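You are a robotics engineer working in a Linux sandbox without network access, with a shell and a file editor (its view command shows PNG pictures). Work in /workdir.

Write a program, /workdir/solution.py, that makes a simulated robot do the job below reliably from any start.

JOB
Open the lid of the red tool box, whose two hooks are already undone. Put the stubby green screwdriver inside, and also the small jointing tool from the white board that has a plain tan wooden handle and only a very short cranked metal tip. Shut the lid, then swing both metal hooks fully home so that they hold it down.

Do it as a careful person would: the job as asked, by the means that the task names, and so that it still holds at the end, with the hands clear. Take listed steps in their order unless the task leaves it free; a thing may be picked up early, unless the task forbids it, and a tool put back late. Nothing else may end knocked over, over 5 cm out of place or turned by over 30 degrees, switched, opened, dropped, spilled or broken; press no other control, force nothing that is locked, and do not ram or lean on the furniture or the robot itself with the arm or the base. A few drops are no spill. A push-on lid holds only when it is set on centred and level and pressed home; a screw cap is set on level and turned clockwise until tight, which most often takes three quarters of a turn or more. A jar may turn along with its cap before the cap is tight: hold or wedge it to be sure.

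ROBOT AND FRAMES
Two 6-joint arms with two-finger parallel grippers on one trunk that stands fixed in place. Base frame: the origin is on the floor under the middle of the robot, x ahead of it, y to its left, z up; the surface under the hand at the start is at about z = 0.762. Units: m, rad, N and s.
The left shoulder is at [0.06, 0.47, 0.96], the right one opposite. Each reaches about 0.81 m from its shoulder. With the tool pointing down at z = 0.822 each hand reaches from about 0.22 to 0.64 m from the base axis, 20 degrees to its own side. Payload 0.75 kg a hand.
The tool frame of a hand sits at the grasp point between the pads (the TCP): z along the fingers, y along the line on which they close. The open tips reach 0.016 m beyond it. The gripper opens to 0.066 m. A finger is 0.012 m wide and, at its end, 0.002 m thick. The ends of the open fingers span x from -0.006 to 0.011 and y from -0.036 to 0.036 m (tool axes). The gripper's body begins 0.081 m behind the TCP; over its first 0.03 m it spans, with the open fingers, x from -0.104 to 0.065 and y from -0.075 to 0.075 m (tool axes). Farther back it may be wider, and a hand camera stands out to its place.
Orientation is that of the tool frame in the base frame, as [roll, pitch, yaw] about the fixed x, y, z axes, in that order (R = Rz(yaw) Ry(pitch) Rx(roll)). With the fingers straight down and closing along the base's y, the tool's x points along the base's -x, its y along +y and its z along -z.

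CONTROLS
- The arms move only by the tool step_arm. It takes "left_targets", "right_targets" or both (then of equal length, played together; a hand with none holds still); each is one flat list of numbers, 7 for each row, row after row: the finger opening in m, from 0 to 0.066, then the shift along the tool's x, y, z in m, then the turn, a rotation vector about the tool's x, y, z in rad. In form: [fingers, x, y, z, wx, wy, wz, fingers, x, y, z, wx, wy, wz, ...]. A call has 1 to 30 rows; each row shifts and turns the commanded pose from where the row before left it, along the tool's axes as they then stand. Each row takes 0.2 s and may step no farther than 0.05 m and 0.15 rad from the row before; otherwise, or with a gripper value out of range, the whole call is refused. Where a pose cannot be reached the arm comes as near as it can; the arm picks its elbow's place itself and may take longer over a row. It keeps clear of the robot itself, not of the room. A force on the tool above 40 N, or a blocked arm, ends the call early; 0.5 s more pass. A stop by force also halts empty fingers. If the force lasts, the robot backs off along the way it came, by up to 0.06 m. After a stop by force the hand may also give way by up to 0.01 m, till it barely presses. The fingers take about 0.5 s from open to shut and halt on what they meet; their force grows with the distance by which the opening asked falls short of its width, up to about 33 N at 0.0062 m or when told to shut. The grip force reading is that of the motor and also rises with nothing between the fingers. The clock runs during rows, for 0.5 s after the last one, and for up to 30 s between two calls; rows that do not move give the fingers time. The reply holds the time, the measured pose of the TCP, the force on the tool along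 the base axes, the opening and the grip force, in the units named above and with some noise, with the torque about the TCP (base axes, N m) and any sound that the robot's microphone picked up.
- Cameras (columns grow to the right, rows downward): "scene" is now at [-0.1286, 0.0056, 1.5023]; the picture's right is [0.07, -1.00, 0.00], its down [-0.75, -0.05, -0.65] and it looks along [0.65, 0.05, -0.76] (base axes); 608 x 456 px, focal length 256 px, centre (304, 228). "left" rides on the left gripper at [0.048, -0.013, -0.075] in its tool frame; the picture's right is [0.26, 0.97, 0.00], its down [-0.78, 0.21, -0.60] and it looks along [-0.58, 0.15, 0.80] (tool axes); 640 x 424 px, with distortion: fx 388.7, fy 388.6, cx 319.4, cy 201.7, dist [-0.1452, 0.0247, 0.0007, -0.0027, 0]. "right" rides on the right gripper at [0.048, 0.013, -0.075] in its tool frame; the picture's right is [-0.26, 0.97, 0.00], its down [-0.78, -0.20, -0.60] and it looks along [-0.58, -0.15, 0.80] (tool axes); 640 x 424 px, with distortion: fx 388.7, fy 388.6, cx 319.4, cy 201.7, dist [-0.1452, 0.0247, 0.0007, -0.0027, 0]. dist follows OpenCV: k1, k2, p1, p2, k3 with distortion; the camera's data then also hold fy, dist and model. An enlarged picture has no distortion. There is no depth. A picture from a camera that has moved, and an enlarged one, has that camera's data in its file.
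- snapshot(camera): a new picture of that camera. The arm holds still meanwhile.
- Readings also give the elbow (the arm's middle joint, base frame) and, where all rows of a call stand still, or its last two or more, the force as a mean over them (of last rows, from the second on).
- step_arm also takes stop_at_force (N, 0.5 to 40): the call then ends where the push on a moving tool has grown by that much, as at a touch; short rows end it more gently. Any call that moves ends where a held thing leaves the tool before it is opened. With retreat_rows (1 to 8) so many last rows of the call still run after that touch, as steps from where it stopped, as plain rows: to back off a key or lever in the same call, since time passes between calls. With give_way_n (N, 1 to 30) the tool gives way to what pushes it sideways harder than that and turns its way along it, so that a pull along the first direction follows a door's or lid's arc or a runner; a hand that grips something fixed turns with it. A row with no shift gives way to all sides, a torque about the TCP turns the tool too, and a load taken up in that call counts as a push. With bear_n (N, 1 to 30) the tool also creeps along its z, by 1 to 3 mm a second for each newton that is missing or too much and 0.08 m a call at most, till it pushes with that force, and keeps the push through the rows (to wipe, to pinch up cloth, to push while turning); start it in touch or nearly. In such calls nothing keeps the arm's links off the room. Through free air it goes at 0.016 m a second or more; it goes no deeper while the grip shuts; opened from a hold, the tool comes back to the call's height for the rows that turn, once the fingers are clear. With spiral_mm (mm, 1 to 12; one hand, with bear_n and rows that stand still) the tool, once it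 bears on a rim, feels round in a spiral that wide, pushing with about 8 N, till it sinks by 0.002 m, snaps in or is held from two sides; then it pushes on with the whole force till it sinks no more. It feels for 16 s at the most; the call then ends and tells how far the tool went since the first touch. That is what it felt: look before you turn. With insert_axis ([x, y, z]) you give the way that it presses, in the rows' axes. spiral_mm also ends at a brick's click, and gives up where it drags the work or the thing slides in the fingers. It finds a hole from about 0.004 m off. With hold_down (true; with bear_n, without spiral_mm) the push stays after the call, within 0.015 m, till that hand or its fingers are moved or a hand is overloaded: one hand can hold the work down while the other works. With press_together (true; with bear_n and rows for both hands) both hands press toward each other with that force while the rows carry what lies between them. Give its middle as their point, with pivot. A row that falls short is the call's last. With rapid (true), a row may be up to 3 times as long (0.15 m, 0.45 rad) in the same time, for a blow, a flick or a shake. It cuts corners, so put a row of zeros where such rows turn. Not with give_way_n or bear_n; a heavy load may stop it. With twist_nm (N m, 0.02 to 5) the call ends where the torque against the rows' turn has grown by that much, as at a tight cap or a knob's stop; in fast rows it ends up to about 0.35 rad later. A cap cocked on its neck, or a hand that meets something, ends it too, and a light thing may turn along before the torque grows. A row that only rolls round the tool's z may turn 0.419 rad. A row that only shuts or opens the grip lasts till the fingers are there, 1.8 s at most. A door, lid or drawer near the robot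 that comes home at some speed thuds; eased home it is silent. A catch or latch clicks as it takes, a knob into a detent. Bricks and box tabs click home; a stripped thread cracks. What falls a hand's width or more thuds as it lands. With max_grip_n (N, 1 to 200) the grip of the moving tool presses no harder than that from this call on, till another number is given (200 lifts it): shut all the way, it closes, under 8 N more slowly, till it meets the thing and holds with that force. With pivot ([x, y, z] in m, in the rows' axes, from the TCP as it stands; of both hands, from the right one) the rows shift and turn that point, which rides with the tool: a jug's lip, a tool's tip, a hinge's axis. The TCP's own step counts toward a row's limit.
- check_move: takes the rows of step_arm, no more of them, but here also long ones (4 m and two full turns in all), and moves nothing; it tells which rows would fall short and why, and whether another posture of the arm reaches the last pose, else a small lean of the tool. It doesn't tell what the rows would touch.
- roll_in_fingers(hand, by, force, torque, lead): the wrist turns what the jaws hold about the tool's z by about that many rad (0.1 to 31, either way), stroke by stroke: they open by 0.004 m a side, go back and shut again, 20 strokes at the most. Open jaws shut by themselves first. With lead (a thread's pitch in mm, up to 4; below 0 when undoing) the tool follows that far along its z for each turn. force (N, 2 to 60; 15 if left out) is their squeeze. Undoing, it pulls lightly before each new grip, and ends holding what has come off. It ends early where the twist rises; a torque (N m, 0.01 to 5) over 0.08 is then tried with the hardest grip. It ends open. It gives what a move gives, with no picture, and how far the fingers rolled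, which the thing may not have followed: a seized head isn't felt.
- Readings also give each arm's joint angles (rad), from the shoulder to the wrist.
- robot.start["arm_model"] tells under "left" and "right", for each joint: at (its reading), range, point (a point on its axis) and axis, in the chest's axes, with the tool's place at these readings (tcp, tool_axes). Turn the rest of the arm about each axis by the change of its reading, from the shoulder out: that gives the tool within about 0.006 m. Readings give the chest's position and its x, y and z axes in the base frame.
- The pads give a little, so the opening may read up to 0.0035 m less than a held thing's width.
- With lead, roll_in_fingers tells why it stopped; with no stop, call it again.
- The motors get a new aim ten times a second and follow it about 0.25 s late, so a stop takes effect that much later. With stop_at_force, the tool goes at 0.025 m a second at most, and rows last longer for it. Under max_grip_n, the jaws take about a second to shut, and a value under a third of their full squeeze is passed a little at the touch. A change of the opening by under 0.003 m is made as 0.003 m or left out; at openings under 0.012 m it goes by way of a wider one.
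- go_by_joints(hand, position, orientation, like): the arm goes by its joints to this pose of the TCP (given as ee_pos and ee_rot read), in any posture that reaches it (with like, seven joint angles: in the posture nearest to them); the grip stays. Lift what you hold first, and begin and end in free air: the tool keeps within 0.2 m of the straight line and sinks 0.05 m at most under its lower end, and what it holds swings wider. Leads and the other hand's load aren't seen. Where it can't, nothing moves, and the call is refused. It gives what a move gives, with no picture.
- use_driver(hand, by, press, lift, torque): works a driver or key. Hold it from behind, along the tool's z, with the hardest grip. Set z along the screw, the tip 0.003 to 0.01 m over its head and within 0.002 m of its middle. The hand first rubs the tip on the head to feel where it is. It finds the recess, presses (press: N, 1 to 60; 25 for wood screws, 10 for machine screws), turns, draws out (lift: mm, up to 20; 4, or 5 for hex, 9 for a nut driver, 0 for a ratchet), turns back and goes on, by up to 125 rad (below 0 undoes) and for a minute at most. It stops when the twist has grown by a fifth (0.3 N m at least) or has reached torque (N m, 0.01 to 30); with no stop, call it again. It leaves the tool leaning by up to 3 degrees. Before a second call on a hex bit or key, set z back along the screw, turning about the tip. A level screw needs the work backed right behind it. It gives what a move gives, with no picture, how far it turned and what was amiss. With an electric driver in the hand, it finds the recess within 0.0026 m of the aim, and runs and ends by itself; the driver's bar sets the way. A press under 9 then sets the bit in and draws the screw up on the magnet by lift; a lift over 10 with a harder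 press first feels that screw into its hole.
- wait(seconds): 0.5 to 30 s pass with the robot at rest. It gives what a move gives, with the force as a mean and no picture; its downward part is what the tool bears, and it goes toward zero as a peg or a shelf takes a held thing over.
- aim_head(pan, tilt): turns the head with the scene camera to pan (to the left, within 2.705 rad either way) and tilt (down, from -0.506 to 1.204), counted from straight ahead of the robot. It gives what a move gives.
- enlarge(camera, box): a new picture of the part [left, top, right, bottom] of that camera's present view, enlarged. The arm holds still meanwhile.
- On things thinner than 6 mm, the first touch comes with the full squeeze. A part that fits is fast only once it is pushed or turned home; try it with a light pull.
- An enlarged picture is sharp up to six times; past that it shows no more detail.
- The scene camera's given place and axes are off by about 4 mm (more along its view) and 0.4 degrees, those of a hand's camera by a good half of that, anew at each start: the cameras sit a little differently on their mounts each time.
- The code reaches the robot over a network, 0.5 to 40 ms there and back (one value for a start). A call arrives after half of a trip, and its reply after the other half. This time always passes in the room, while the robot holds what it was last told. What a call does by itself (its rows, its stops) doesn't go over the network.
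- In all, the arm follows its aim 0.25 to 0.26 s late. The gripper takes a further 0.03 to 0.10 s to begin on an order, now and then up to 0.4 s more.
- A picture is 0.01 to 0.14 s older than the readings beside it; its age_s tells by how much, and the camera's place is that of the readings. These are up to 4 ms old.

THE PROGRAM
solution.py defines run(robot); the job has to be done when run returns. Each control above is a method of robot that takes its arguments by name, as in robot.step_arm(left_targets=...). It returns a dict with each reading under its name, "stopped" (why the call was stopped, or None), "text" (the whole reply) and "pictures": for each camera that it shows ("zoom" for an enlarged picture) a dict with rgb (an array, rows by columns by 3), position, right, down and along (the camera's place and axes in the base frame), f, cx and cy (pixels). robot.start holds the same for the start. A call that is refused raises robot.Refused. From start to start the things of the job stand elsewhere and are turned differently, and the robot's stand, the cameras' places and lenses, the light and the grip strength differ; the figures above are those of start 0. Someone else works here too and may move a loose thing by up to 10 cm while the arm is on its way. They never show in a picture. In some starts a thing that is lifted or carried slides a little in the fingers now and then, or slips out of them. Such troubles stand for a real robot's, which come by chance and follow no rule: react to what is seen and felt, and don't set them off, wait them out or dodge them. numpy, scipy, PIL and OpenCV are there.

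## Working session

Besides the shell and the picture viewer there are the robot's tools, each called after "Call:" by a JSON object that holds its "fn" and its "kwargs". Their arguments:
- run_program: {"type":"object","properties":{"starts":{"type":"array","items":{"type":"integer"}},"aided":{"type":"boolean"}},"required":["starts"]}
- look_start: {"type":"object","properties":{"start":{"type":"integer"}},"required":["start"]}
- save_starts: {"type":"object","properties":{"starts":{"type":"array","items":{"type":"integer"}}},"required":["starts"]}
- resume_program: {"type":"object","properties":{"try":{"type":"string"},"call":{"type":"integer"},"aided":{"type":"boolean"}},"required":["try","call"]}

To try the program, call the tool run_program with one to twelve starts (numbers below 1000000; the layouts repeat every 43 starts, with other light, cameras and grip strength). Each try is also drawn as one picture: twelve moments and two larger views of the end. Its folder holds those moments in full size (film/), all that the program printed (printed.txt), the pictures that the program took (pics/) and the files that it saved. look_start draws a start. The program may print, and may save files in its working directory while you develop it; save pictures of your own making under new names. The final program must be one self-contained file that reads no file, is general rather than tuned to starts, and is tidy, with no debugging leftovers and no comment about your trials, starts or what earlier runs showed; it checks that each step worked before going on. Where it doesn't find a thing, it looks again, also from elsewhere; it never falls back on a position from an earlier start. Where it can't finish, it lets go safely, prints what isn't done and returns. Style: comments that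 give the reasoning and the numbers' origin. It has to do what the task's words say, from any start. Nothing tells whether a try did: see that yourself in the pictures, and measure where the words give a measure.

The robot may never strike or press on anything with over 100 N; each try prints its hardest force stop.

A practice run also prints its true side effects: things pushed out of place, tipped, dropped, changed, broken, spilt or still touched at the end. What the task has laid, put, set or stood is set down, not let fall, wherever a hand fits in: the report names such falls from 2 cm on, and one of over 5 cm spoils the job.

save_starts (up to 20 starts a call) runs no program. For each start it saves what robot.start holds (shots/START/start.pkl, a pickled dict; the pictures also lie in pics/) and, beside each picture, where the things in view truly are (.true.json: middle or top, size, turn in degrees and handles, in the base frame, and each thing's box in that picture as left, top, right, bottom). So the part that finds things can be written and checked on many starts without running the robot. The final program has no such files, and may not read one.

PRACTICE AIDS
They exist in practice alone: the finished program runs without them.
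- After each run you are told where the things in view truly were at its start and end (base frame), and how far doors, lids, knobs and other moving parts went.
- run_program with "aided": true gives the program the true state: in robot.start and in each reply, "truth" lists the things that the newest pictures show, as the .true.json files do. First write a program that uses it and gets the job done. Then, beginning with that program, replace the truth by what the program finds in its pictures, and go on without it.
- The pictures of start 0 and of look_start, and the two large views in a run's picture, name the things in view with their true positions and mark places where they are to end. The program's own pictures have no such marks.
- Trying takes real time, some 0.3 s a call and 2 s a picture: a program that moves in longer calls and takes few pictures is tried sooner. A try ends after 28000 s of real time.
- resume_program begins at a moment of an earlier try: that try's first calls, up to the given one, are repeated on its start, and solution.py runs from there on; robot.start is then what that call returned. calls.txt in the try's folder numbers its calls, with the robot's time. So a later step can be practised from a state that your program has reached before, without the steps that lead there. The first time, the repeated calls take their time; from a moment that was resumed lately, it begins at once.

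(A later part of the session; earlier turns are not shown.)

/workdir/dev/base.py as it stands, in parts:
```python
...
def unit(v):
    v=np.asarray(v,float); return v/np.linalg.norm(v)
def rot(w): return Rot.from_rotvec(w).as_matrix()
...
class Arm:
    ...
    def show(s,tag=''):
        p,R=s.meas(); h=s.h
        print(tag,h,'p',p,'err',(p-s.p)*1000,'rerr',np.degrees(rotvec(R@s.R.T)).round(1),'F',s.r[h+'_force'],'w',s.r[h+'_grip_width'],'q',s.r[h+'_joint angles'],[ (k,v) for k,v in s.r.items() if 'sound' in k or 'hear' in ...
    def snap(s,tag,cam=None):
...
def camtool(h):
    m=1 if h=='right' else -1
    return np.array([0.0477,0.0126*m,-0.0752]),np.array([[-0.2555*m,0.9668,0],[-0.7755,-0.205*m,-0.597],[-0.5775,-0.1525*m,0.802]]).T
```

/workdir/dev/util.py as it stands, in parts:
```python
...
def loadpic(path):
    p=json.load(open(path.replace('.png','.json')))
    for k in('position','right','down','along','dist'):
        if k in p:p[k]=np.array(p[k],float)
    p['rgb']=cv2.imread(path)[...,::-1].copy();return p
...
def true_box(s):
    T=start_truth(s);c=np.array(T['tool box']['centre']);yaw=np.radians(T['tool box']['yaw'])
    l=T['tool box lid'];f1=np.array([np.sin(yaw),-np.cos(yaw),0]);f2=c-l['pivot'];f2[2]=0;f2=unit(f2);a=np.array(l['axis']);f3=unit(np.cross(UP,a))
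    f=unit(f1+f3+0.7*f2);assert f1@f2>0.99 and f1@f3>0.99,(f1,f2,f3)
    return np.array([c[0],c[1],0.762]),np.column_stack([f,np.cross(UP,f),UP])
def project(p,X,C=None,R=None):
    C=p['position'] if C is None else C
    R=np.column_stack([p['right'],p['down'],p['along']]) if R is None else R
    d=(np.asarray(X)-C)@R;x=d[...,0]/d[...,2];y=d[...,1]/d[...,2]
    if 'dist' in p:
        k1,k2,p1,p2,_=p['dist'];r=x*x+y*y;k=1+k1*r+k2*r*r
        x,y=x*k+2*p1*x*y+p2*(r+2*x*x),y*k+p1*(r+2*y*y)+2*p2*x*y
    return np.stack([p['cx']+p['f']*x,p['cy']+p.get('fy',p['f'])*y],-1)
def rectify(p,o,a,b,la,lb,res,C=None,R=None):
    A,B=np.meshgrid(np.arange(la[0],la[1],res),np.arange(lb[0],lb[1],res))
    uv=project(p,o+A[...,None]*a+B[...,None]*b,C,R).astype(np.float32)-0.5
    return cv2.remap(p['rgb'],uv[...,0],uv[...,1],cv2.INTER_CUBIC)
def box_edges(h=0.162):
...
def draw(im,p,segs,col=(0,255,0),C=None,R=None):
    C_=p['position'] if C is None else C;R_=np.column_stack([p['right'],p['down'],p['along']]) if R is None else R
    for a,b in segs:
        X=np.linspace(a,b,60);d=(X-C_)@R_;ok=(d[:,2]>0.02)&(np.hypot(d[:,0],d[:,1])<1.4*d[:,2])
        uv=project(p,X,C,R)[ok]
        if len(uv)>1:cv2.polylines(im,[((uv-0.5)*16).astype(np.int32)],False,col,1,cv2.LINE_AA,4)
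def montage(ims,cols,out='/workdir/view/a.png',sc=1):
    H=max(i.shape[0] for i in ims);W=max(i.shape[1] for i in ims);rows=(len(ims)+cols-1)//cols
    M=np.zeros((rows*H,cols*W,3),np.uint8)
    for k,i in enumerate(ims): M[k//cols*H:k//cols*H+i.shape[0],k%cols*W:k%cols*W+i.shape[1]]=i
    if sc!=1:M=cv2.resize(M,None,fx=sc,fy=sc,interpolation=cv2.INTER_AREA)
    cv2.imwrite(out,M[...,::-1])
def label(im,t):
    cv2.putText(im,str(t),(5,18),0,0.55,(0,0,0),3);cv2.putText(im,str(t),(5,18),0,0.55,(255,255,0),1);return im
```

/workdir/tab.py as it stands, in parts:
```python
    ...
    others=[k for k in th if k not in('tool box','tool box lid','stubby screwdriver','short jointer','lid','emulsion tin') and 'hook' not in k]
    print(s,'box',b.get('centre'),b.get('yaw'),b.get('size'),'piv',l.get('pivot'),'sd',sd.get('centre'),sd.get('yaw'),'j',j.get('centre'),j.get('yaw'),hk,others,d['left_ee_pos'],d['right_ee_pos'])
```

Call:
{"fn": "run_program", "kwargs": {"starts": [8,6,9,13], "aided": true}}

```text
start 8: the program ran to its end; ended at 164 s after 72 calls; force stops 0; side effects: none; picture: runs/008_start8/film.png
truly, at the start (base frame, m): tool box lid middle [0.377, -0.083, 0.915], turned to -0.0 degrees (shut 0.0, open 105.0); stubby screwdriver middle [0.38, 0.31, 0.939], turned -90.0 degrees; tool box middle [0.377, -0.083, 0.822], turned -92.0 degrees; short jointer middle [0.674, -0.333, 0.792], turned 67.0 degrees; right tool box hook middle [0.268, -0.222, 0.869], turned to 50.3 degrees (shut 0.0, open 80.0); left tool box hook middle [0.277, 0.063, 0.869], turned to 50.3 degrees (shut 0.0, open 80.0); lid middle [0.38, 0.31, 0.921], turned -90.0 degrees; emulsion tin middle [0.38, 0.31, 0.84], turned -90.0 degrees
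truly, at the end (base frame, m): tool box lid middle [0.377, -0.083, 0.915], turned to -0.0 degrees (shut 0.0, open 105.0); stubby screwdriver middle [0.38, 0.31, 0.939], turned -90.0 degrees; tool box middle [0.377, -0.083, 0.822], turned -92.0 degrees; short jointer middle [0.674, -0.333, 0.792], turned 67.0 degrees; right tool box hook middle [0.268, -0.222, 0.869], turned to 50.3 degrees (shut 0.0, open 80.0); left tool box hook middle [0.277, 0.063, 0.869], turned to 50.3 degrees (shut 0.0, open 80.0)
truly, parts that move: tool box lid turns from 0 (shut) to 105 (open) degrees: -0 at the start, -0 to -0 on the way, -0 at the end; right tool box hook turns from 0 (shut) to 80 (open) degrees: 50.3 at the start, 50.3 to 50.3 on the way, 50.3 at the end; left tool box hook turns from 0 (shut) to 80 (open) degrees: 50.3 at the start, 50.3 to 50.3 on the way, 50.3 at the end
85 -3.9411  1.3263] rerr [-0.1 -0.1 -0.1] F [-2.7, -10.2, -5.3] w 0.066 q [1.229, -0.182, 0.0, 1.684, -0.382, 1.051, 2.775] []
 right p [ 0.2284 -0.2515  1.0745] err [ 0.0396  2.2715 -1.918 ] rerr [-0.2 -0.  -0.1] F [4.7, 10.3, 4.3] w 0.066 q [1.066, -0.473, 0.0, 2.019, -0.218, 1.307, 0.941] []
 right p [ 0.3324 -0.1705  1.1197] err [-2.8768 -2.0492  1.8317] rerr [ 0.2 -0.2  0.1] F [-7.9, -8.8, -7.5] w 0.066 q [0.885, -0.063, 0.0, 1.487, -0.106, 1.374, 2.524] []
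 right p [ 0.361  -0.1486  1.1323] err [-1.2124 -0.8295  2.0969] rerr [ 0.  -0.2 -0. ] F [-15.1, -10.5, -11.0] w 0.066 q [0.618, 0.293, 0.0, 1.002, 0.471, 1.822, -0.061] []
 right p [ 0.4359 -0.2281  1.1124] err [-0.0511  0.7236  2.1464] rerr [ 0.3  0.  -0.2] F [-11.7, -6.7, -5.9] w 0.066 q [0.586, 0.393, 0.0, 0.846, -0.037, 1.936, -2.14] []
 right p [ 0.241  -0.2185  1.1421] err [ 2.7544  1.16   -3.5261] rerr [-0.7  0.4  0. ] F [7.9, 10.3, 8.0] w 0.066 q [0.965, -0.248, 0.0, 1.573, -0.028, 1.642, 0.656] []
 right p [ 0.3859 -0.1571  1.1158] err [-2.8829 -1.8807  1.1838] rerr [-0.3  0.3  0.2] F [-9.5, -5.2, -3.3] w 0.066 q [0.658, -0.056, 0.0, 1.58, 0.281, 1.051, -2.103] []
 left p [0.4103 0.1943 1.0844] err [-3.3398  4.025   0.5298] rerr [-0.3  0.2  0.1] F [-14.9, 8.1, -6.1] w 0.066 q [0.436, 0.34, 0.0, 1.124, 0.545, 1.766, -0.916] []
 left p [0.3747 0.0833 1.1337] err [ 1.6342 -1.1134 -8.9668] rerr [0.7 1.1 0.3] F [13.0, -16.1, 9.3] w 0.066 q [0.897, 0.11, 0.0, 1.3, -0.028, 1.147, -2.538] []
 left p [0.3699 0.1639 1.0957] err [ 1.7825 -1.7075 -6.0993] rerr [ 0.3  0.6 -0.4] F [15.1, -12.0, 6.8] w 0.066 q [0.677, 0.017, 0.0, 1.491, 0.232, 1.279, -1.419] []
 left p [0.3229 0.0642 1.0937] err [-1.9415  3.7174  4.0025] rerr [-0.5 -0.3 -0.5] F [-8.0, 16.8, -10.2] w 0.066 q [1.044, 0.192, 0.0, 1.257, -0.119, 1.339, -0.846] []
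 left p [0.405  0.1141 1.0595] err [ 0.5458 -1.203  -8.5968] rerr [ 0.6  1.1 -0.4] F [13.9, -12.1, 4.5] w 0.066 q [0.663, 0.089, 0.0, 1.616, 0.457, 0.88, -2.536] []
 left p [0.3363 0.0592 1.1253] err [ 2.6006 -1.5528 -6.9755] rerr [ 0.5  0.4 -0.3] F [13.3, -11.1, 4.4] w 0.066 q [0.833, -0.066, 0.0, 1.738, 0.667, 0.623, 2.157] []
 left p [0.2975 0.1836 1.1878] err [ 1.2851 -3.0152 -7.9914] rerr [ 0.7  0.6 -0.1] F [2.9, -2.6, -8.5] w 0.066 q [1.08, -0.079, 0.0, 1.297, -0.386, 1.66, -1.326] []
(array([ 1.511 , -0.0528,  1.8709,  2.272 ,  0.0768, -2.5713]), np.float64(0.40548948571328813))
(array([ 1.511 , -0.0528,  1.8709,  2.272 ,  0.0768,  2.1303]), np.float64(0.40548948571328813))

start 6: the program ran to its end; ended at 135 s after 56 calls; force stops 0; side effects: none; picture: runs/008_start6/film.png
truly, at the start (base frame, m): tool box lid middle [0.415, -0.211, 0.915], turned to -0.0 degrees (shut 0.0, open 105.0); stubby screwdriver middle [0.43, 0.16, 0.939], turned -90.0 degrees; tool box middle [0.415, -0.211, 0.822], turned 127.0 degrees; short jointer middle [0.724, -0.483, 0.792], turned 67.0 degrees; lid middle [0.43, 0.16, 0.921], turned -90.0 degrees; emulsion tin middle [0.43, 0.16, 0.84], turned -90.0 degrees
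truly, at the end (base frame, m): tool box lid middle [0.415, -0.211, 0.915], turned to -0.0 degrees (shut 0.0, open 105.0); stubby screwdriver middle [0.43, 0.16, 0.939], turned -90.0 degrees; tool box middle [0.415, -0.211, 0.822], turned 127.0 degrees; short jointer middle [0.724, -0.483, 0.792], turned 67.0 degrees; right tool box hook middle [0.414, -0.034, 0.87], turned to 50.4 degrees (shut 0.0, open 80.0); left tool box hook middle [0.584, -0.264, 0.87], turned to 50.2 degrees (shut 0.0, open 80.0)
truly, parts that move: tool box lid turns from 0 (shut) to 105 (open) degrees: -0 at the start, -0 to -0 on the way, -0 at the end; right tool box hook turns from 0 (shut) to 80 (open) degrees: 50.4 at the start, 50.4 to 50.4 on the way, 50.4 at the end; left tool box hook turns from 0 (shut) to 80 (open) degrees: 50.2 at the start, 50.2 to 50.2 on the way, 50.2 at the end
 right p [ 0.2982 -0.1038  1.1162] err [-3.6992 -0.7397 -1.5274] rerr [-0.5 -0.3 -0.5] F [-4.3, -16.0, -8.7] w 0.0659 q [1.283, 0.168, 0.0, 1.314, -0.672, 1.585, -2.391] []
 right p [ 0.2255 -0.3202  1.1042] err [ 1.6764 -1.3469 -0.5855] rerr [-0.1  0.  -0. ] F [11.5, 4.3, 5.9] w 0.0659 q [0.07, -0.628, 0.0, 2.162, 0.761, 1.578, -0.339] []
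 right p [ 0.3604 -0.3464  1.1419] err [-3.2299 -1.9598 -0.7219] rerr [-0.1  0.2 -0.3] F [-8.5, -5.2, -9.9] w 0.0659 q [0.431, -0.463, 0.0, 1.855, -0.073, 1.168, -2.243] []
 right p [ 0.2491 -0.1445  1.0866] err [-1.1316 -3.8698 -1.4421] rerr [-0.7 -0.3 -0. ] F [-4.4, -11.0, -5.5] w 0.0659 q [1.161, -0.243, 0.0, 1.831, -0.248, 1.098, 2.063] []
 right p [ 0.273  -0.1819  1.1351] err [-1.88   -0.8722 -0.2436] rerr [-0.5 -0.4 -0.1] F [-6.9, -11.2, -11.1] w 0.0659 q [1.065, -0.023, 0.0, 1.367, -0.239, 1.742, -0.717] []
 right p [ 0.2622 -0.2562  1.0651] err [-0.1732  1.636  -3.3767] rerr [-1.4  0.2 -0.3] F [4.6, 12.2, 5.4] w 0.0659 q [1.241, -0.333, 0.0, 2.039, -0.667, 1.403, -0.241] []
 right p [ 0.2416 -0.3384  1.0933] err [ 1.3723  1.4867 -0.5166] rerr [-0.6 -0.2 -0.1] F [3.6, 8.4, 9.0] w 0.0659 q [0.913, -0.75, 0.0, 2.169, -0.333, 1.306, -0.302] []
 left p [ 0.2333 -0.0094  1.0775] err [-0.8893  3.2333 -5.0905] rerr [ 1.4 -0.6  0. ] F [-2.3, 9.9, -3.5] w 0.0659 q [1.22, 0.127, 0.0, 1.47, 0.012, 0.946, 0.85] []
 left p [ 0.1892 -0.051   1.1378] err [-0.9138 -0.9747 -4.5784] rerr [ 1.1 -0.8  0.1] F [-0.7, 7.3, -3.4] w 0.0659 q [1.389, 0.342, 0.0, 0.927, -0.169, 1.388, 1.787] []
 left p [0.387  0.0261 1.0642] err [-0.9029  0.0855 -0.7878] rerr [ 0.6 -0.3  0. ] F [-10.2, 11.0, -5.3] w 0.0659 q [0.836, 0.49, 0.0, 0.911, 0.278, 1.433, -1.398] []
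 left p [0.3352 0.0307 1.0851] err [  4.428   -4.4156 -16.2186] rerr [ 1.7  0.2 -0.1] F [15.4, -19.4, 7.5] w 0.0659 q [0.948, 0.421, 0.0, 0.927, 0.164, 1.55, -0.646] []
 left p [ 0.3711 -0.0089  1.094 ] err [  1.3031  -4.531  -19.4263] rerr [ 2.   0.4 -0.3] F [14.3, -18.7, 7.8] w 0.0659 q [0.866, 0.344, 0.0, 1.155, 0.44, 1.052, 2.724] []
 left p [ 0.425  -0.0951  1.1003] err [ 0.1313  0.2855 -6.5567] rerr [ 1.5  0.1 -0.1] F [-14.3, 21.9, -7.9] w 0.0659 q [0.997, 0.541, 0.0, 0.958, 0.003, 0.642, -2.752] []
 left p [0.2271 0.0012 1.1075] err [  0.6802  -5.6846 -16.7055] rerr [ 2.  -0.3  0.1] F [3.9, -13.2, 2.3] w 0.0659 q [1.36, 0.372, 0.0, 0.949, -0.332, 1.613, -0.148] []

start 9: the program ran to its end; ended at 114 s after 53 calls; force stops 0; side effects: none; picture: runs/008_start9/film.png
truly, at the start (base frame, m): tool box lid middle [0.356, -0.088, 0.915], turned to -0.0 degrees (shut 0.0, open 105.0); stubby screwdriver middle [0.38, 0.31, 0.939], turned -90.0 degrees; tool box middle [0.356, -0.088, 0.822], turned -96.0 degrees; short jointer middle [0.674, -0.333, 0.792], turned 67.0 degrees; right tool box hook middle [0.237, -0.219, 0.869], turned to 50.3 degrees (shut 0.0, open 80.0); left tool box hook middle [0.267, 0.065, 0.869], turned to 50.3 degrees (shut 0.0, open 80.0); lid middle [0.38, 0.31, 0.921], turned -90.0 degrees; emulsion tin middle [0.38, 0.31, 0.84], turned -90.0 degrees; tan rag middle [0.563, -0.113, 0.765], its own corners [[0.588, -0.022, 0.769], [0.509, -0.144, 0.763], [0.59, -0.202, 0.767], [0.51, -0.082, 0.763]], 62% lying open
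truly, at the end (base frame, m): tool box lid middle [0.356, -0.088, 0.915], turned to -0.0 degrees (shut 0.0, open 105.0); stubby screwdriver middle [0.38, 0.31, 0.939], turned -90.0 degrees; tool box middle [0.356, -0.088, 0.822], turned -96.0 degrees; short jointer middle [0.674, -0.333, 0.792], turned 67.0 degrees; right tool box hook middle [0.237, -0.219, 0.869], turned to 50.3 degrees (shut 0.0, open 80.0); left tool box hook middle [0.267, 0.065, 0.869], turned to 50.3 degrees (shut 0.0, open 80.0); lid middle [0.38, 0.31, 0.921], turned -90.0 degrees; emulsion tin middle [0.38, 0.31, 0.84], turned -90.0 degrees
truly, parts that move: tool box lid turns from 0 (shut) to 105 (open) degrees: -0 at the start, -0 to -0 on the way, -0 at the end; right tool box hook turns from 0 (shut) to 80 (open) degrees: 50.3 at the start, 50.3 to 50.3 on the way, 50.3 at the end; left tool box hook turns from 0 (shut) to 80 (open) degrees: 50.3 at the start, 50.3 to 50.3 on the way, 50.3 at the end
 right p [ 0.2666 -0.1098  1.1172] err [-0.1427 -3.0076  5.4507] rerr [ 0.2 -0.4  0.1] F [0.2, -1.8, 4.7] w 0.066 q [1.045, -0.239, 0.0, 1.794, 0.014, 0.888, 2.135] []
 right p [ 0.24   -0.1258  1.1553] err [ 0.0751 -0.9707  2.0109] rerr [ 0.1 -0.4 -0.4] F [-5.5, -16.5, -14.4] w 0.066 q [1.192, 0.236, 0.0, 0.953, -0.227, 2.044, 0.152] []
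 right p [ 0.1765 -0.1278  1.0569] err [-0.2432  2.6918 -7.0234] rerr [-1.3 -0.3 -0.2] F [-0.4, 16.9, 2.8] w 0.066 q [1.602, 0.14, 0.0, 1.595, -0.702, 1.744, 0.157] []
 right p [ 0.2715 -0.0676  1.1413] err [-1.3326 -0.7446  2.8548] rerr [ 0.1 -0.6  0.3] F [-10.7, -17.2, -13.7] w 0.066 q [1.093, 0.311, 0.0, 0.878, -0.012, 1.813, 0.188] []
 right p [ 0.2754 -0.1356  1.1964] err [ 1.0339  4.6908 -7.2851] rerr [-0.9  0.4 -0.1] F [4.9, 15.5, 10.2] w 0.066 q [1.265, -0.007, 0.0, 1.237, -0.555, 1.639, -2.524] []
 right p [ 0.3124 -0.2101  1.1102] err [ 1.4419  2.1187 -5.5565] rerr [-0.9  0.2  0.3] F [6.3, 11.7, 6.7] w 0.066 q [0.951, -0.286, 0.0, 1.799, -0.298, 1.178, -1.805] []
 right p [ 0.2632 -0.1204  1.1935] err [-0.8448 -2.5171  0.4957] rerr [ 0.2 -0.3  0.3] F [-2.3, -13.3, -10.7] w 0.066 q [1.314, -0.023, 0.0, 1.279, -0.572, 1.574, -1.468] []
 left p [0.3024 0.0925 1.0998] err [-1.7621  5.1767  4.2028] rerr [-0.4  0.   0.2] F [-4.5, 9.2, -3.5] w 0.066 q [1.141, 0.014, 0.0, 1.517, -0.346, 1.192, -1.171] []
 left p [0.249  0.1547 1.0688] err [-0.3719 -0.1911 -2.1967] rerr [0.5 0.  0. ] F [3.0, -12.6, 3.3] w 0.066 q [1.344, -0.218, 0.0, 1.936, -0.672, 1.15, -0.515] []
 left p [0.266  0.1237 1.1315] err [-3.5901  3.6338  3.2196] rerr [-0.5 -0.3 -0.3] F [-3.8, 11.9, -8.3] w 0.066 q [1.319, -0.106, 0.0, 1.611, -0.627, 1.319, -1.251] []
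 left p [ 0.2891 -0.0268  1.1926] err [-3.1112  3.1469  4.035 ] rerr [ 0.  -0.4 -0.3] F [-8.2, 14.3, -11.3] w 0.066 q [1.126, 0.204, 0.0, 1.058, 0.042, 1.089, 2.719] []
 left p [0.2136 0.0339 1.0913] err [ 0.2788 -2.645  -7.6863] rerr [ 0.6 -0.2  0.3] F [3.3, -13.4, 2.3] w 0.066 q [1.388, 0.194, 0.0, 1.278, -0.37, 1.452, 0.117] []
 left p [0.3002 0.0352 1.1155] err [-3.5347  2.3404  6.5438] rerr [-0.7 -0.1 -0. ] F [-1.8, 3.2, 1.9] w 0.066 q [1.272, 0.19, 0.0, 1.288, -0.56, 1.278, -1.972] []
 left p [0.2166 0.0659 1.1365] err [ 0.8143 -2.3226 -8.4707] rerr [ 1.  -0.4 -0.3] F [4.4, -9.2, 0.3] w 0.066 q [1.22, 0.058, 0.0, 1.281, -0.04, 1.473, 0.429] []

start 13: the program ran to its end; ended at 130 s after 56 calls; force stops 0; side effects: none; picture: runs/008_start13/film.png
truly, at the start (base frame, m): tool box lid middle [0.443, -0.073, 0.915], turned to -0.0 degrees (shut 0.0, open 105.0); stubby screwdriver middle [0.38, 0.31, 0.939], turned -90.0 degrees; tool box middle [0.443, -0.073, 0.822], turned 85.0 degrees; short jointer middle [0.674, -0.333, 0.792], turned 67.0 degrees; lid middle [0.38, 0.31, 0.921], turned -90.0 degrees; emulsion tin middle [0.38, 0.31, 0.84], turned -90.0 degrees
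truly, at the end (base frame, m): tool box lid middle [0.443, -0.073, 0.915], turned to -0.0 degrees (shut 0.0, open 105.0); stubby screwdriver middle [0.38, 0.31, 0.939], turned -90.0 degrees; tool box middle [0.443, -0.073, 0.822], turned 85.0 degrees; short jointer middle [0.674, -0.333, 0.792], turned 67.0 degrees; left tool box hook middle [0.534, -0.225, 0.87], turned to 50.0 degrees (shut 0.0, open 80.0); lid middle [0.38, 0.31, 0.921], turned -90.0 degrees; emulsion tin middle [0.38, 0.31, 0.84], turned -90.0 degrees
truly, parts that move: tool box lid turns from 0 (shut) to 105 (open) degrees: -0 at the start, -0 to -0 on the way, -0 at the end; left tool box hook turns from 0 (shut) to 80 (open) degrees: 50 at the start, 50 to 50 on the way, 50 at the end; right tool box hook turns from 0 (shut) to 80 (open) degrees: 50 at the start, 50 to 50 on the way, 50 at the end
 right p [ 0.364  -0.4039  1.1036] err [-3.025  -3.0478 -0.0398] rerr [ 0.4  0.5 -0.3] F [-12.5, -0.4, -5.9] w 0.0659 q [-0.075, -0.168, 0.0, 1.682, 0.463, 1.672, -1.168] []
 right p [ 0.351  -0.2772  1.1208] err [-3.1168 -4.1772  1.5874] rerr [ 0.4 -0.  -0.1] F [-12.0, -7.0, -10.2] w 0.0659 q [0.431, -0.089, 0.0, 1.497, 0.274, 1.646, 0.218] []
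 right p [ 0.2681 -0.0452  1.0723] err [-0.2855 -0.5804  6.799 ] rerr [ 0.6 -0.3 -0.1] F [0.6, 1.9, 6.8] w 0.0659 q [1.278, 0.101, 0.0, 1.511, -0.436, 1.134, 1.567] []
 right p [ 0.3083 -0.1345  1.0881] err [-1.1481 -1.2151  1.2223] rerr [ 0.3  0.1 -0. ] F [-3.6, -15.7, -5.1] w 0.0659 q [1.3, 0.234, 0.0, 1.414, -0.859, 1.707, -1.04] []
 right p [ 0.3197 -0.1409  1.1487] err [ 0.1152  4.4954 -5.3342] rerr [-0.9  0.1 -0.3] F [3.9, 14.6, 6.9] w 0.0659 q [1.164, -0.216, 0.0, 1.759, -0.698, 1.0, -1.724] []
 right p [ 0.2935 -0.2279  1.1346] err [ 1.2473  2.6083 -3.5097] rerr [-0.4  0.3  0.1] F [7.9, 9.2, 5.6] w 0.0659 q [0.754, -0.367, 0.0, 1.772, 0.087, 1.257, 1.363] []
 right p [ 0.3428 -0.1833  1.1617] err [-1.8679 -4.7602  0.2474] rerr [ 0.3  0.2 -0.5] F [-4.2, -9.3, -6.1] w 0.0659 q [0.972, -0.286, 0.0, 1.74, -0.443, 0.993, -2.288] []
 left p [0.3483 0.0738 1.1321] err [-1.7432  2.2262  7.0696] rerr [-0.5 -0.3  0. ] F [-1.9, 0.4, 4.0] w 0.0659 q [1.03, -0.108, 0.0, 1.759, -0.424, 0.548, -1.887] []
 left p [ 0.3361 -0.0128  1.123 ] err [-1.8167  1.7945  3.3178] rerr [-0.3 -0.2 -0.1] F [-3.6, 15.2, -5.4] w 0.0659 q [1.262, 0.342, 0.0, 1.108, -0.675, 1.199, -1.663] []
 left p [ 0.2713 -0.0273  1.1023] err [-0.8166  1.5986  2.5601] rerr [ 0.  -0.6 -0.3] F [-4.8, 15.0, -8.4] w 0.0659 q [1.267, 0.426, 0.0, 0.897, -0.271, 1.457, 1.295] []
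 left p [0.4638 0.109  1.0803] err [  2.4432  -2.3108 -15.0852] rerr [ 0.7  1.3 -0.6] F [18.3, -8.2, 3.2] w 0.0659 q [0.476, 0.262, 0.0, 1.44, 0.925, 1.011, 2.012] []
 left p [0.2805 0.0259 1.0933] err [ -0.4958  -1.7805 -14.317 ] rerr [1.9 0.5 0.2] F [1.3, 0.0, -9.2] w 0.0659 q [1.356, 0.178, 0.0, 1.419, -0.707, 1.197, -0.686] []
 left p [ 0.3019 -0.0422  1.137 ] err [-2.207   0.3008  1.4204] rerr [-0.1 -0.2 -0.4] F [-4.3, 11.7, -5.6] w 0.0659 q [1.264, 0.41, 0.0, 0.883, -0.4, 1.307, 2.531] []
 left p [0.4186 0.1064 1.1162] err [ 0.4711 -1.1486  2.036 ] rerr [-0.3 -0.5  0.3] F [2.7, -3.0, 4.0] w 0.0659 q [0.532, 0.45, 0.0, 0.915, 0.723, 1.648, 0.26] []
```

```bash
cd /workdir/dev; python3 - <<'E'
from util import *
log=pickle.load(open('../runs/008_start8/log.pkl','rb'))
ims=[]
for e in log:
    if e['tag']!='gz':continue
    r=e['read'];p=np.array(r['left_ee_pos']);R=Rot.from_euler('xyz',r['left_ee_rot']).as_matrix();c=e['pic']
    v=R.T@unit(c['position']-(p-R[:,2]*0.05));a=1 if abs(v[0])>abs(v[1]) else 0;print(v)
    im=rectify(c,p,R[:,2],R[:,a],(-0.27,0.04),(-0.12,0.12),0.0004)
    im=(255*(im/255.)**0.5).astype(np.uint8)
    for k in range(-26,4,2):
        x=int((k*0.01+0.27)/0.0004);cv2.line(im,(x,0),(x,600),(0,255,0),1) if k%4==0 else 0;cv2.putText(im,str(k*10),(x-12,12),0,0.35,(255,255,255))
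    for k in range(-10,12,2):
        y=int((k*0.01+0.12)/0.0004);cv2.line(im,(0,y),(775,y),(0,255,0),1) if k%4==0 else 0;cv2.putText(im,'xy'[a]+str(k*10),(0,y),0,0.35,(255,255,255))
    ims.append(im)
montage(ims,2)
E
```

```text
[-0.9412 -0.2734 -0.1986]
[-0.94   -0.2718 -0.206 ]
[-0.2519  0.9433 -0.2161]
[-0.2451  0.9447 -0.2178]
```

View /workdir/view/a.png

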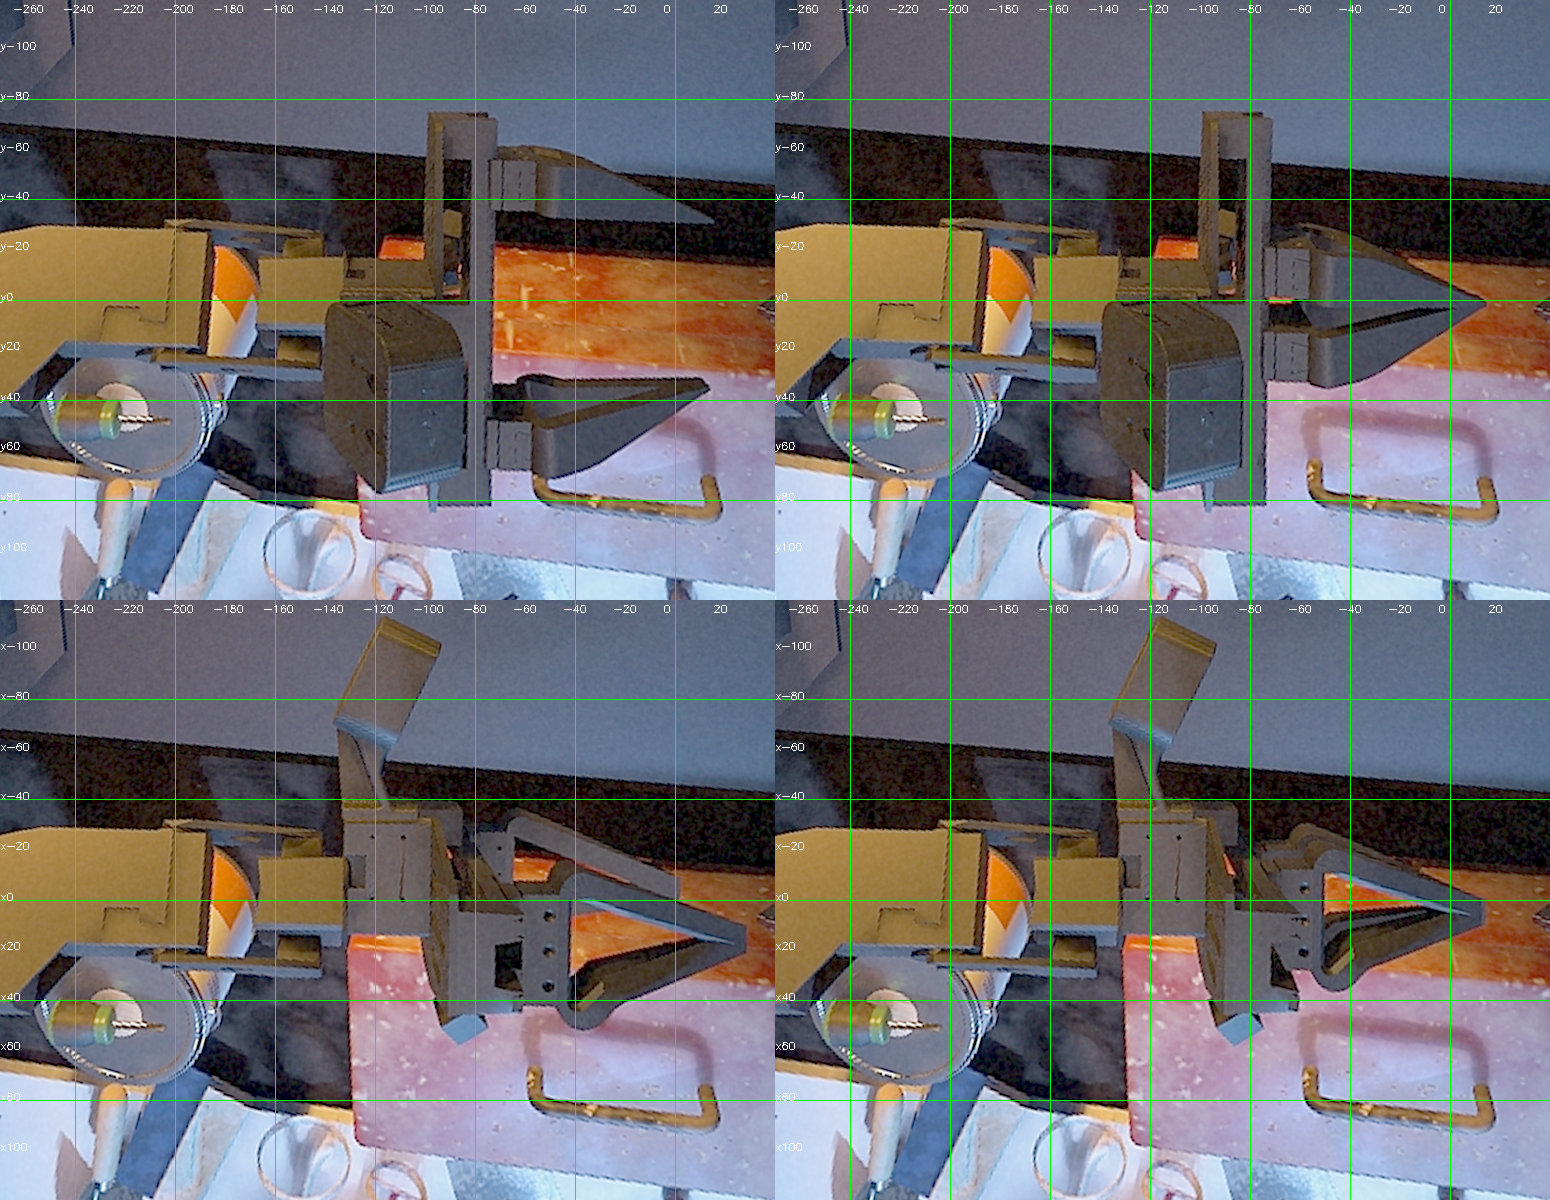

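```bash
cd /workdir/dev; cat > fit0.py <<'E'
from util import *
def camR(p): return np.column_stack([p['right'],p['down'],p['along']])
def ray(p,uv):
    x=(uv[...,0]-p['cx'])/p['f'];y=(uv[...,1]-p['cy'])/p.get('fy',p['f']);return x,y
def finger_mask(p,h,g):
    cp,cR=camtool(h);m=np.zeros(p['rgb'].shape[:2],np.uint8)
    for s in(-1,1):
        pts=[]
        for z,x0,x1,t in((0.018,-0.005,0.011,0.003),(-0.04,-0.024,0.034,0.03)):
            for x in(x0,x1):
                for y in(-0.001,t):pts.append([x,s*(g/2+y),z])
        pts=np.array(pts);X=np.concatenate([np.linspace(a,b,25) for a in pts for b in pts]);d=(X-cp)@cR
        ok=(d[:,2]>0.003)&(np.hypot(d[:,0],d[:,1])<2.2*d[:,2])
        cv2.fillConvexPoly(m,cv2.convexHull(project(p,X[ok],cp,cR).astype(np.int32)),1)
    return cv2.dilate(m,np.ones((15,15),np.uint8))
def cuboid_samples(lo,hi,eye,r=0.004,step=0.004):
    P=[];T=[];O=[];K=[]
    for a in range(3):
        b,c=(a+1)%3,(a+2)%3
        for sb in(0,1):
            for sc in(0,1):
                nb=np.eye(3)[b]*(2*sb-1);nc=np.eye(3)[c]*(2*sc-1);q=np.zeros(3);q[b]=(lo,hi)[sb][b];q[c]=(lo,hi)[sc][c]
                vb,vc=(eye-q)@nb>0,(eye-q)@nc>0
                if not(vb or vc):continue
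                v=eye-q;v[a]=0;v=unit(v);n=unit(nb+nc) if vb and vc else unit(np.cross(np.eye(3)[a],v));n*=np.sign(n@(nb+nc))
                t=np.arange(lo[a]+0.008,hi[a]-0.008,step);Q=np.tile(q-r*(nb+nc)+r*n,(len(t),1));Q[:,a]=t
                P.append(Q);T.append(np.tile(np.eye(3)[a],(len(t),1)));O.append(np.tile(n*(not(vb and vc)),(len(t),1)));K+=[a*4+sb*2+sc]*len(t)
    return np.concatenate(P),np.concatenate(T),np.concatenate(O),np.array(K)
def fit(p,c,B,mask,pivot,sig,rng,reach=60):
    im=cv2.GaussianBlur(np.sqrt(p['rgb'].astype(np.float32)+4),(0,0),1.0);H,W=mask.shape
    C,R=p['position'].copy(),camR(p);dl=np.zeros(6)
    def cam(dl): r=rot(dl[3:]);return pivot+r@(C-pivot)+dl[:3],r@R
    for it,rch in enumerate((reach,12,5,3)):
        C1,R1=cam(dl);P,T,O,K=cuboid_samples(np.array([-.095,-.2,0]),np.array([.095,.2,.162]),B.T@(C1-c))
        P=P@B.T+c;T=T@B.T;O=O@B.T;d=(P-C1)@R1;ok=(d[:,2]>0.03)&(np.hypot(d[:,0],d[:,1])<1.3*d[:,2]);P,T,O,K=P[ok],T[ok],O[ok],K[ok]
        uv=project(p,P,C1,R1);t=project(p,P+T*1e-4,C1,R1)-uv;t/=np.linalg.norm(t,axis=1)[:,None];n=np.stack([t[:,1],-t[:,0]],1)
        J=np.stack([((project(p,P,*cam(dl+np.eye(6)[k]*1e-5))-uv)*n).sum(1)/1e-5 for k in range(6)],1)
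        k=np.arange(-rch-2,rch+2.1,1);g=(uv[:,None]+n[:,None]*k[None,:,None]-0.5).astype(np.float32)
        pr=sum(cv2.remap(im,g[...,0]+np.float32(a*t[:,:1]),g[...,1]+np.float32(a*t[:,1:]),cv2.INTER_LINEAR) for a in(-2,0,2))/3
        bad=cv2.remap(mask.astype(np.float32),g[...,0],g[...,1],cv2.INTER_LINEAR,borderValue=1)>0;bad=bad[:,4:]|bad[:,:-4]
        S=np.linalg.norm(pr[:,3:-1]-pr[:,1:-3],axis=2);S=S/(S+1.0);S[bad]=0.25
        if it==0:
            from scipy.ndimage import maximum_filter1d
            pop=rng.normal(size=(20000,6))*sig
            for w,sc in((9,0.3),(7,0.2),(5,0.1),(3,0.05),(3,0.03),(1,0.02)):
                Sw=np.pad(maximum_filter1d(S,w,axis=1),((0,0),(1,1)),constant_values=0.25)
                idx=np.clip(np.rint(pop@J.T).astype(int)+rch+1,0,2*rch+2);s=Sw[np.arange(len(P)),idx].sum(1)-1.0*((pop/sig)**2).sum(1)
                top=pop[np.argsort(-s)[:40]];pop=np.concatenate([top,np.repeat(top,100,0)+rng.normal(size=(4000,6))*sig*sc])
            dl=dl+top[0];continue
        j=np.argmax(S-0.1*(np.arange(-rch,rch+1)/rch)**2,1);i=np.arange(len(P));good=(j>0)&(j<2*rch)&(S[i,j]>0.35)&~bad.any(1);j=np.clip(j,1,2*rch-1)
        a,b,cc=S[i,j-1],S[i,j],S[i,j+1];e=j-rch+np.clip(0.5*(a-cc)/(a-2*b+cc-1e-9),-1,1);x=np.zeros(6)
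        for m in range(10):
            w=good/(1+((e-J@x)/max(1.0,rch*0.5*0.7**m))**2)**2/9
            A=J.T@(w[:,None]*J)+np.diag(1/sig**2);x=np.linalg.solve(A,J.T@(w*e)-dl/sig**2)
        dl=dl+x
    return dl,cam(dl),np.linalg.inv(A),(w*9>0.3).sum(),(~bad.any(1)).sum()
if __name__=='__main__':
    rng=np.random.default_rng(0);out=[];ims=[]
    for s in(8,6,9,13):
        log=pickle.load(open(f'../runs/008_start{s}/log.pkl','rb'));c,B=true_box(s)
        for e in log:
            if e['tag']!='view':continue
            h=e['hand'];p=e['pic'];r=e['read'];tcp=np.array(r[h+'_ee_pos']);mask=finger_mask(p,h,0.066)
            dl,(C,R),cov,ni,nv=fit(p,c,B,mask,tcp,np.array([.006]*3+[.045]*3),rng)
            q=np.array(r[h+'_joint angles'])[[0,1,3,4,5,6]]
            print(s,h[0],'dp',(dl[:3]*1000).round(1),'dr',np.degrees(dl[3:]).round(1),'sd',(np.sqrt(np.diag(cov))[:3]*1000).round(1),ni,nv,q.round(1))
            out.append((s,h,q,tcp,Rot.from_euler('xyz',r[h+'_ee_rot']).as_matrix(),dl,cov,ni,nv,r[h+'_force'],r[h+'_torque']))
            im=p['rgb'].copy();im[cv2.morphologyEx(mask,cv2.MORPH_GRADIENT,np.ones((2,2)))>0]=(0,255,255);draw(im,p,box_edges()@B.T+c,C=C,R=R);ims.append(label(im,f'{s} {h}'))
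    pickle.dump(out,open('err.pkl','wb'));montage(ims[:28],7,sc=0.43)
E
time python3 fit0.py
```

```text
8 r dp [ 5.1 -3.  -0.5] dr [-0.2  1.8 -1.7] sd [1.1 2.9 1.1] 200 251 [ 1.2 -0.2  1.7 -0.4  1.1  2.8]
8 r dp [-0.9 -1.  -0.6] dr [ 0.2  1.3 -1.2] sd [0.9 2.5 5.4] 122 142 [ 1.1 -0.5  2.  -0.2  1.3  0.9]
8 r dp [ 0.9 -0.8 -1.9] dr [-0.8  1.  -0.9] sd [3.8 5.1 2.2] 75 82 [ 0.9 -0.1  1.5 -0.1  1.4  2.5]
8 r dp [-0.7  0.   2.9] dr [ 0.4  1.5 -0.3] sd [3.9 4.5 2.2] 107 109 [ 0.6  0.3  1.   0.5  1.8 -0.1]
8 r dp [-6.5 -2.2 -4.1] dr [-0.2  1.5 -0.7] sd [1.4 2.5 1.5] 122 180 [ 0.6  0.4  0.8 -0.   1.9 -2.1]
8 r dp [-2.3 -0.2 -0.2] dr [ 0.2  1.2 -1. ] sd [1.3 2.9 2.9] 144 178 [ 1.  -0.2  1.6 -0.   1.6  0.7]
8 r dp [-1.3 -0.  -0.1] dr [ 0.2  2.  -0.4] sd [3.7 4.2 3. ] 108 108 [ 0.7 -0.1  1.6  0.3  1.1 -2.1]
8 l dp [ 0.1 -4.7  0.5] dr [-0.8 -0.1 -0.2] sd [2.  0.6 1. ] 236 273 [ 0.4  0.3  1.1  0.5  1.8 -0.9]
8 l dp [-0.5 -1.2 -0.1] dr [-0.6  0.6 -0.3] sd [3.7 2.6 4.7] 106 106 [ 0.9  0.1  1.3 -0.   1.1 -2.5]
8 l dp [-1.  -1.1 -0.4] dr [-1.1  0.3  0.1] sd [2.8 2.1 1.6] 129 169 [ 0.7  0.   1.5  0.2  1.3 -1.4]
8 l dp [ 0.5 -3.1 -1. ] dr [-1.   0.9 -0.1] sd [2.2 4.  2.5] 121 150 [ 1.   0.2  1.3 -0.1  1.3 -0.8]
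8 l dp [-3.1 -3.3  0.1] dr [-0.8 -0.3  0.2] sd [2.5 0.9 1.9] 151 156 [ 0.7  0.1  1.6  0.5  0.9 -2.5]
8 l dp [ 2.4  0.5 -1.2] dr [-1.   0.6  0.4] sd [3.5 2.7 3.2] 147 155 [ 0.8 -0.1  1.7  0.7  0.6  2.2]
8 l dp [ 1.  -2.6 -2.7] dr [-0.7  0.7 -0.2] sd [3.2 1.2 2. ] 226 278 [ 1.1 -0.1  1.3 -0.4  1.7 -1.3]
6 r dp [-2.9  7.5  1. ] dr [ 0.1 -1.7  3. ] sd [4.1 3.  1.5] 99 102 [ 1.3  0.2  1.3 -0.7  1.6 -2.4]
6 r dp [ 2.3 -0.3 -2. ] dr [-1.3 -2.5  0. ] sd [2.4 3.  1.3] 189 216 [ 0.1 -0.6  2.2  0.8  1.6 -0.3]
6 r dp [2.5 0.7 1.2] dr [-0.8 -2.6  1.8] sd [3.2 4.1 1.4] 215 243 [ 0.4 -0.5  1.9 -0.1  1.2 -2.2]
6 r dp [-0.7  4.4  2.3] dr [ 1.  -2.7  2.5] sd [2.  2.9 1.1] 221 277 [ 1.2 -0.2  1.8 -0.2  1.1  2.1]
6 r dp [-0.5  5.5 -1.3] dr [ 1.2 -2.2  2.5] sd [2.6 3.2 1.6] 121 128 [ 1.1 -0.   1.4 -0.2  1.7 -0.7]
6 r dp [-1.6  5.8  0.8] dr [ 0.6 -1.7  4.2] sd [2.3 3.5 1.5] 129 151 [ 1.2 -0.3  2.  -0.7  1.4 -0.2]
6 r dp [1.6 4.5 2.4] dr [ 0.3 -3.   2.9] sd [3.4 3.9 2.1] 146 172 [ 0.9 -0.8  2.2 -0.3  1.3 -0.3]
6 l dp [-3.3  0.5 -1.2] dr [-0.5  1.3  0.4] sd [1.8 2.1 1.3] 176 198 [1.2 0.1 1.5 0.  0.9 0.8]
6 l dp [-3.4  0.2 -2.4] dr [ 0.1  1.4 -0.5] sd [1.5 1.6 1.7] 218 292 [ 1.4  0.3  0.9 -0.2  1.4  1.8]
6 l dp [-2.3  0.7  2.8] dr [-1.5  1.6 -0.4] sd [0.9 0.7 1.4] 207 255 [ 0.8  0.5  0.9  0.3  1.4 -1.4]
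6 l dp [-1.4 -0.8  3.2] dr [-0.9  2.2 -0.7] sd [1.1 1.  1.4] 167 231 [ 0.9  0.4  0.9  0.2  1.6 -0.6]
6 l dp [2.7 1.  2.7] dr [-1.2  1.9  0.3] sd [1.9 1.6 1.5] 122 141 [0.9 0.3 1.2 0.4 1.1 2.7]
6 l dp [2.6 6.  0.4] dr [-0.5  1.4  0.4] sd [2.6 2.6 1.2] 169 211 [ 1.   0.5  1.   0.   0.6 -2.8]
6 l dp [-3.1  2.4 -1.6] dr [ 0.1  2.6 -0.6] sd [2.2 2.2 1.5] 168 228 [ 1.4  0.4  0.9 -0.3  1.6 -0.1]
9 r dp [2.  1.2 1.6] dr [-0.2 -1.5  0.7] sd [1.2 4.1 1.3] 151 183 [ 1.  -0.2  1.8  0.   0.9  2.1]
9 r dp [ 1.4 -0.3  4.9] dr [ 0.4 -1.1  0.7] sd [1.9 5.2 1.6] 143 167 [ 1.2  0.2  1.  -0.2  2.   0.2]
9 r dp [-3.9  3.8  2.4] dr [ 0.6 -1.6  1.8] sd [0.9 4.3 1.4] 188 231 [ 1.6  0.1  1.6 -0.7  1.7  0.2]
9 r dp [-0.4  5.8 -2.3] dr [ 0.1 -2.5  0.4] sd [1.7 4.3 2.4] 112 150 [ 1.1  0.3  0.9 -0.   1.8  0.2]
9 r dp [-1.7  0.7  2. ] dr [ 0.2 -1.4  0.8] sd [3.9 4.2 1.6] 112 145 [ 1.3 -0.   1.2 -0.6  1.6 -2.5]
9 r dp [0.3 3.9 1.6] dr [-0.2 -1.   1. ] sd [4.6 2.3 1.9] 123 127 [ 1.  -0.3  1.8 -0.3  1.2 -1.8]
9 r dp [ 3.3  0.7 -1.1] dr [ 0.9 -1.1  1.4] sd [3.5 4.9 3.1] 133 135 [ 1.3 -0.   1.3 -0.6  1.6 -1.5]
9 l dp [ 4.   3.  -2.7] dr [-1.1  3.8  2.7] sd [2.6 2.5 2.7] 130 153 [ 1.1  0.   1.5 -0.3  1.2 -1.2]
9 l dp [ 2.7  6.4 -2.8] dr [-0.8  2.9  3.8] sd [0.7 0.6 1.2] 325 425 [ 1.3 -0.2  1.9 -0.7  1.2 -0.5]
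9 l dp [ 1.1  5.5 -4.3] dr [-0.9  3.2  2.9] sd [1.  1.3 1.4] 238 288 [ 1.3 -0.1  1.6 -0.6  1.3 -1.3]
9 l dp [-2.1  0.  -1.8] dr [0.5 3.4 0.8] sd [4.4 5.2 3. ] 137 153 [1.1 0.2 1.1 0.  1.1 2.7]
9 l dp [ 1.4  3.2 -0.9] dr [0.2 3.  3.4] sd [1.2 2.9 1.8] 169 179 [ 1.4  0.2  1.3 -0.4  1.5  0.1]
9 l dp [ 1.8  4.4 -5.1] dr [-0.5  3.   2.6] sd [3.9 2.7 3.3] 122 126 [ 1.3  0.2  1.3 -0.6  1.3 -2. ]
9 l dp [-2.4  3.1  2.5] dr [ 1.7  2.4 -0.2] sd [2.2 2.7 3. ] 98 214 [ 1.2  0.1  1.3 -0.   1.5  0.4]
13 r dp [2.4 2.  5.9] dr [ 1.8 -0.7 -0.3] sd [2.2 1.3 1.6] 190 238 [-0.1 -0.2  1.7  0.5  1.7 -1.2]
13 r dp [0.3 3.7 3.6] dr [2.  0.4 0. ] sd [1.4 1.2 1.7] 176 270 [ 0.4 -0.1  1.5  0.3  1.6  0.2]
13 r dp [-5.7  1.  -2.9] dr [0.6 0.9 0.3] sd [1.  4.3 1.5] 143 155 [ 1.3  0.1  1.5 -0.4  1.1  1.6]
13 r dp [-4.7 -2.8 -6. ] dr [0.1 1.4 0.5] sd [0.8 2.9 1.2] 176 202 [ 1.3  0.2  1.4 -0.9  1.7 -1. ]
13 r dp [-0.7 -0.4 -1.3] dr [0.3 1.4 0.6] sd [1.3 4.3 2.8] 170 209 [ 1.2 -0.2  1.8 -0.7  1.  -1.7]
13 r dp [-3.9  3.8  1.8] dr [1.2 0.2 0.4] sd [1.2 2.9 1.4] 151 173 [ 0.8 -0.4  1.8  0.1  1.3  1.4]
13 r dp [ 1.1 -0.5 -1.9] dr [1.1 1.2 0.5] sd [1.6 3.  1.3] 189 271 [ 1.  -0.3  1.7 -0.4  1.  -2.3]
13 l dp [-5.2  1.8  3.2] dr [-1.9  2.1  2.2] sd [1.5 4.6 3.1] 187 229 [ 1.  -0.1  1.8 -0.4  0.5 -1.9]
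13 l dp [-5.   0.2  0.9] dr [-1.8  1.4  2.2] sd [1.2 4.4 2.3] 180 195 [ 1.3  0.3  1.1 -0.7  1.2 -1.7]
13 l dp [-6.8  0.8  0.3] dr [-1.3  1.5  2.5] sd [1.  3.9 1.4] 150 173 [ 1.3  0.4  0.9 -0.3  1.5  1.3]
13 l dp [-2.6  1.4 -2.5] dr [-1.4  2.8  2.1] sd [3.7 0.9 1.5] 160 188 [0.5 0.3 1.4 0.9 1.  2. ]
13 l dp [-5.2  1.9 -0.3] dr [-1.9  1.6  2.6] sd [1.5 4.3 2. ] 196 232 [ 1.4  0.2  1.4 -0.7  1.2 -0.7]
13 l dp [-1.3 -3.6  1.3] dr [-1.3  2.5  2.5] sd [1.1 3.4 1.3] 199 248 [ 1.3  0.4  0.9 -0.4  1.3  2.5]
13 l dp [2.6 2.  7.4] dr [-0.5  3.2  2.7] sd [1.8 1.2 1.3] 152 209 [0.5 0.4 0.9 0.7 1.6 0.3]
real	0m8.989s
user	0m16.125s
sys	0m1.144s
```

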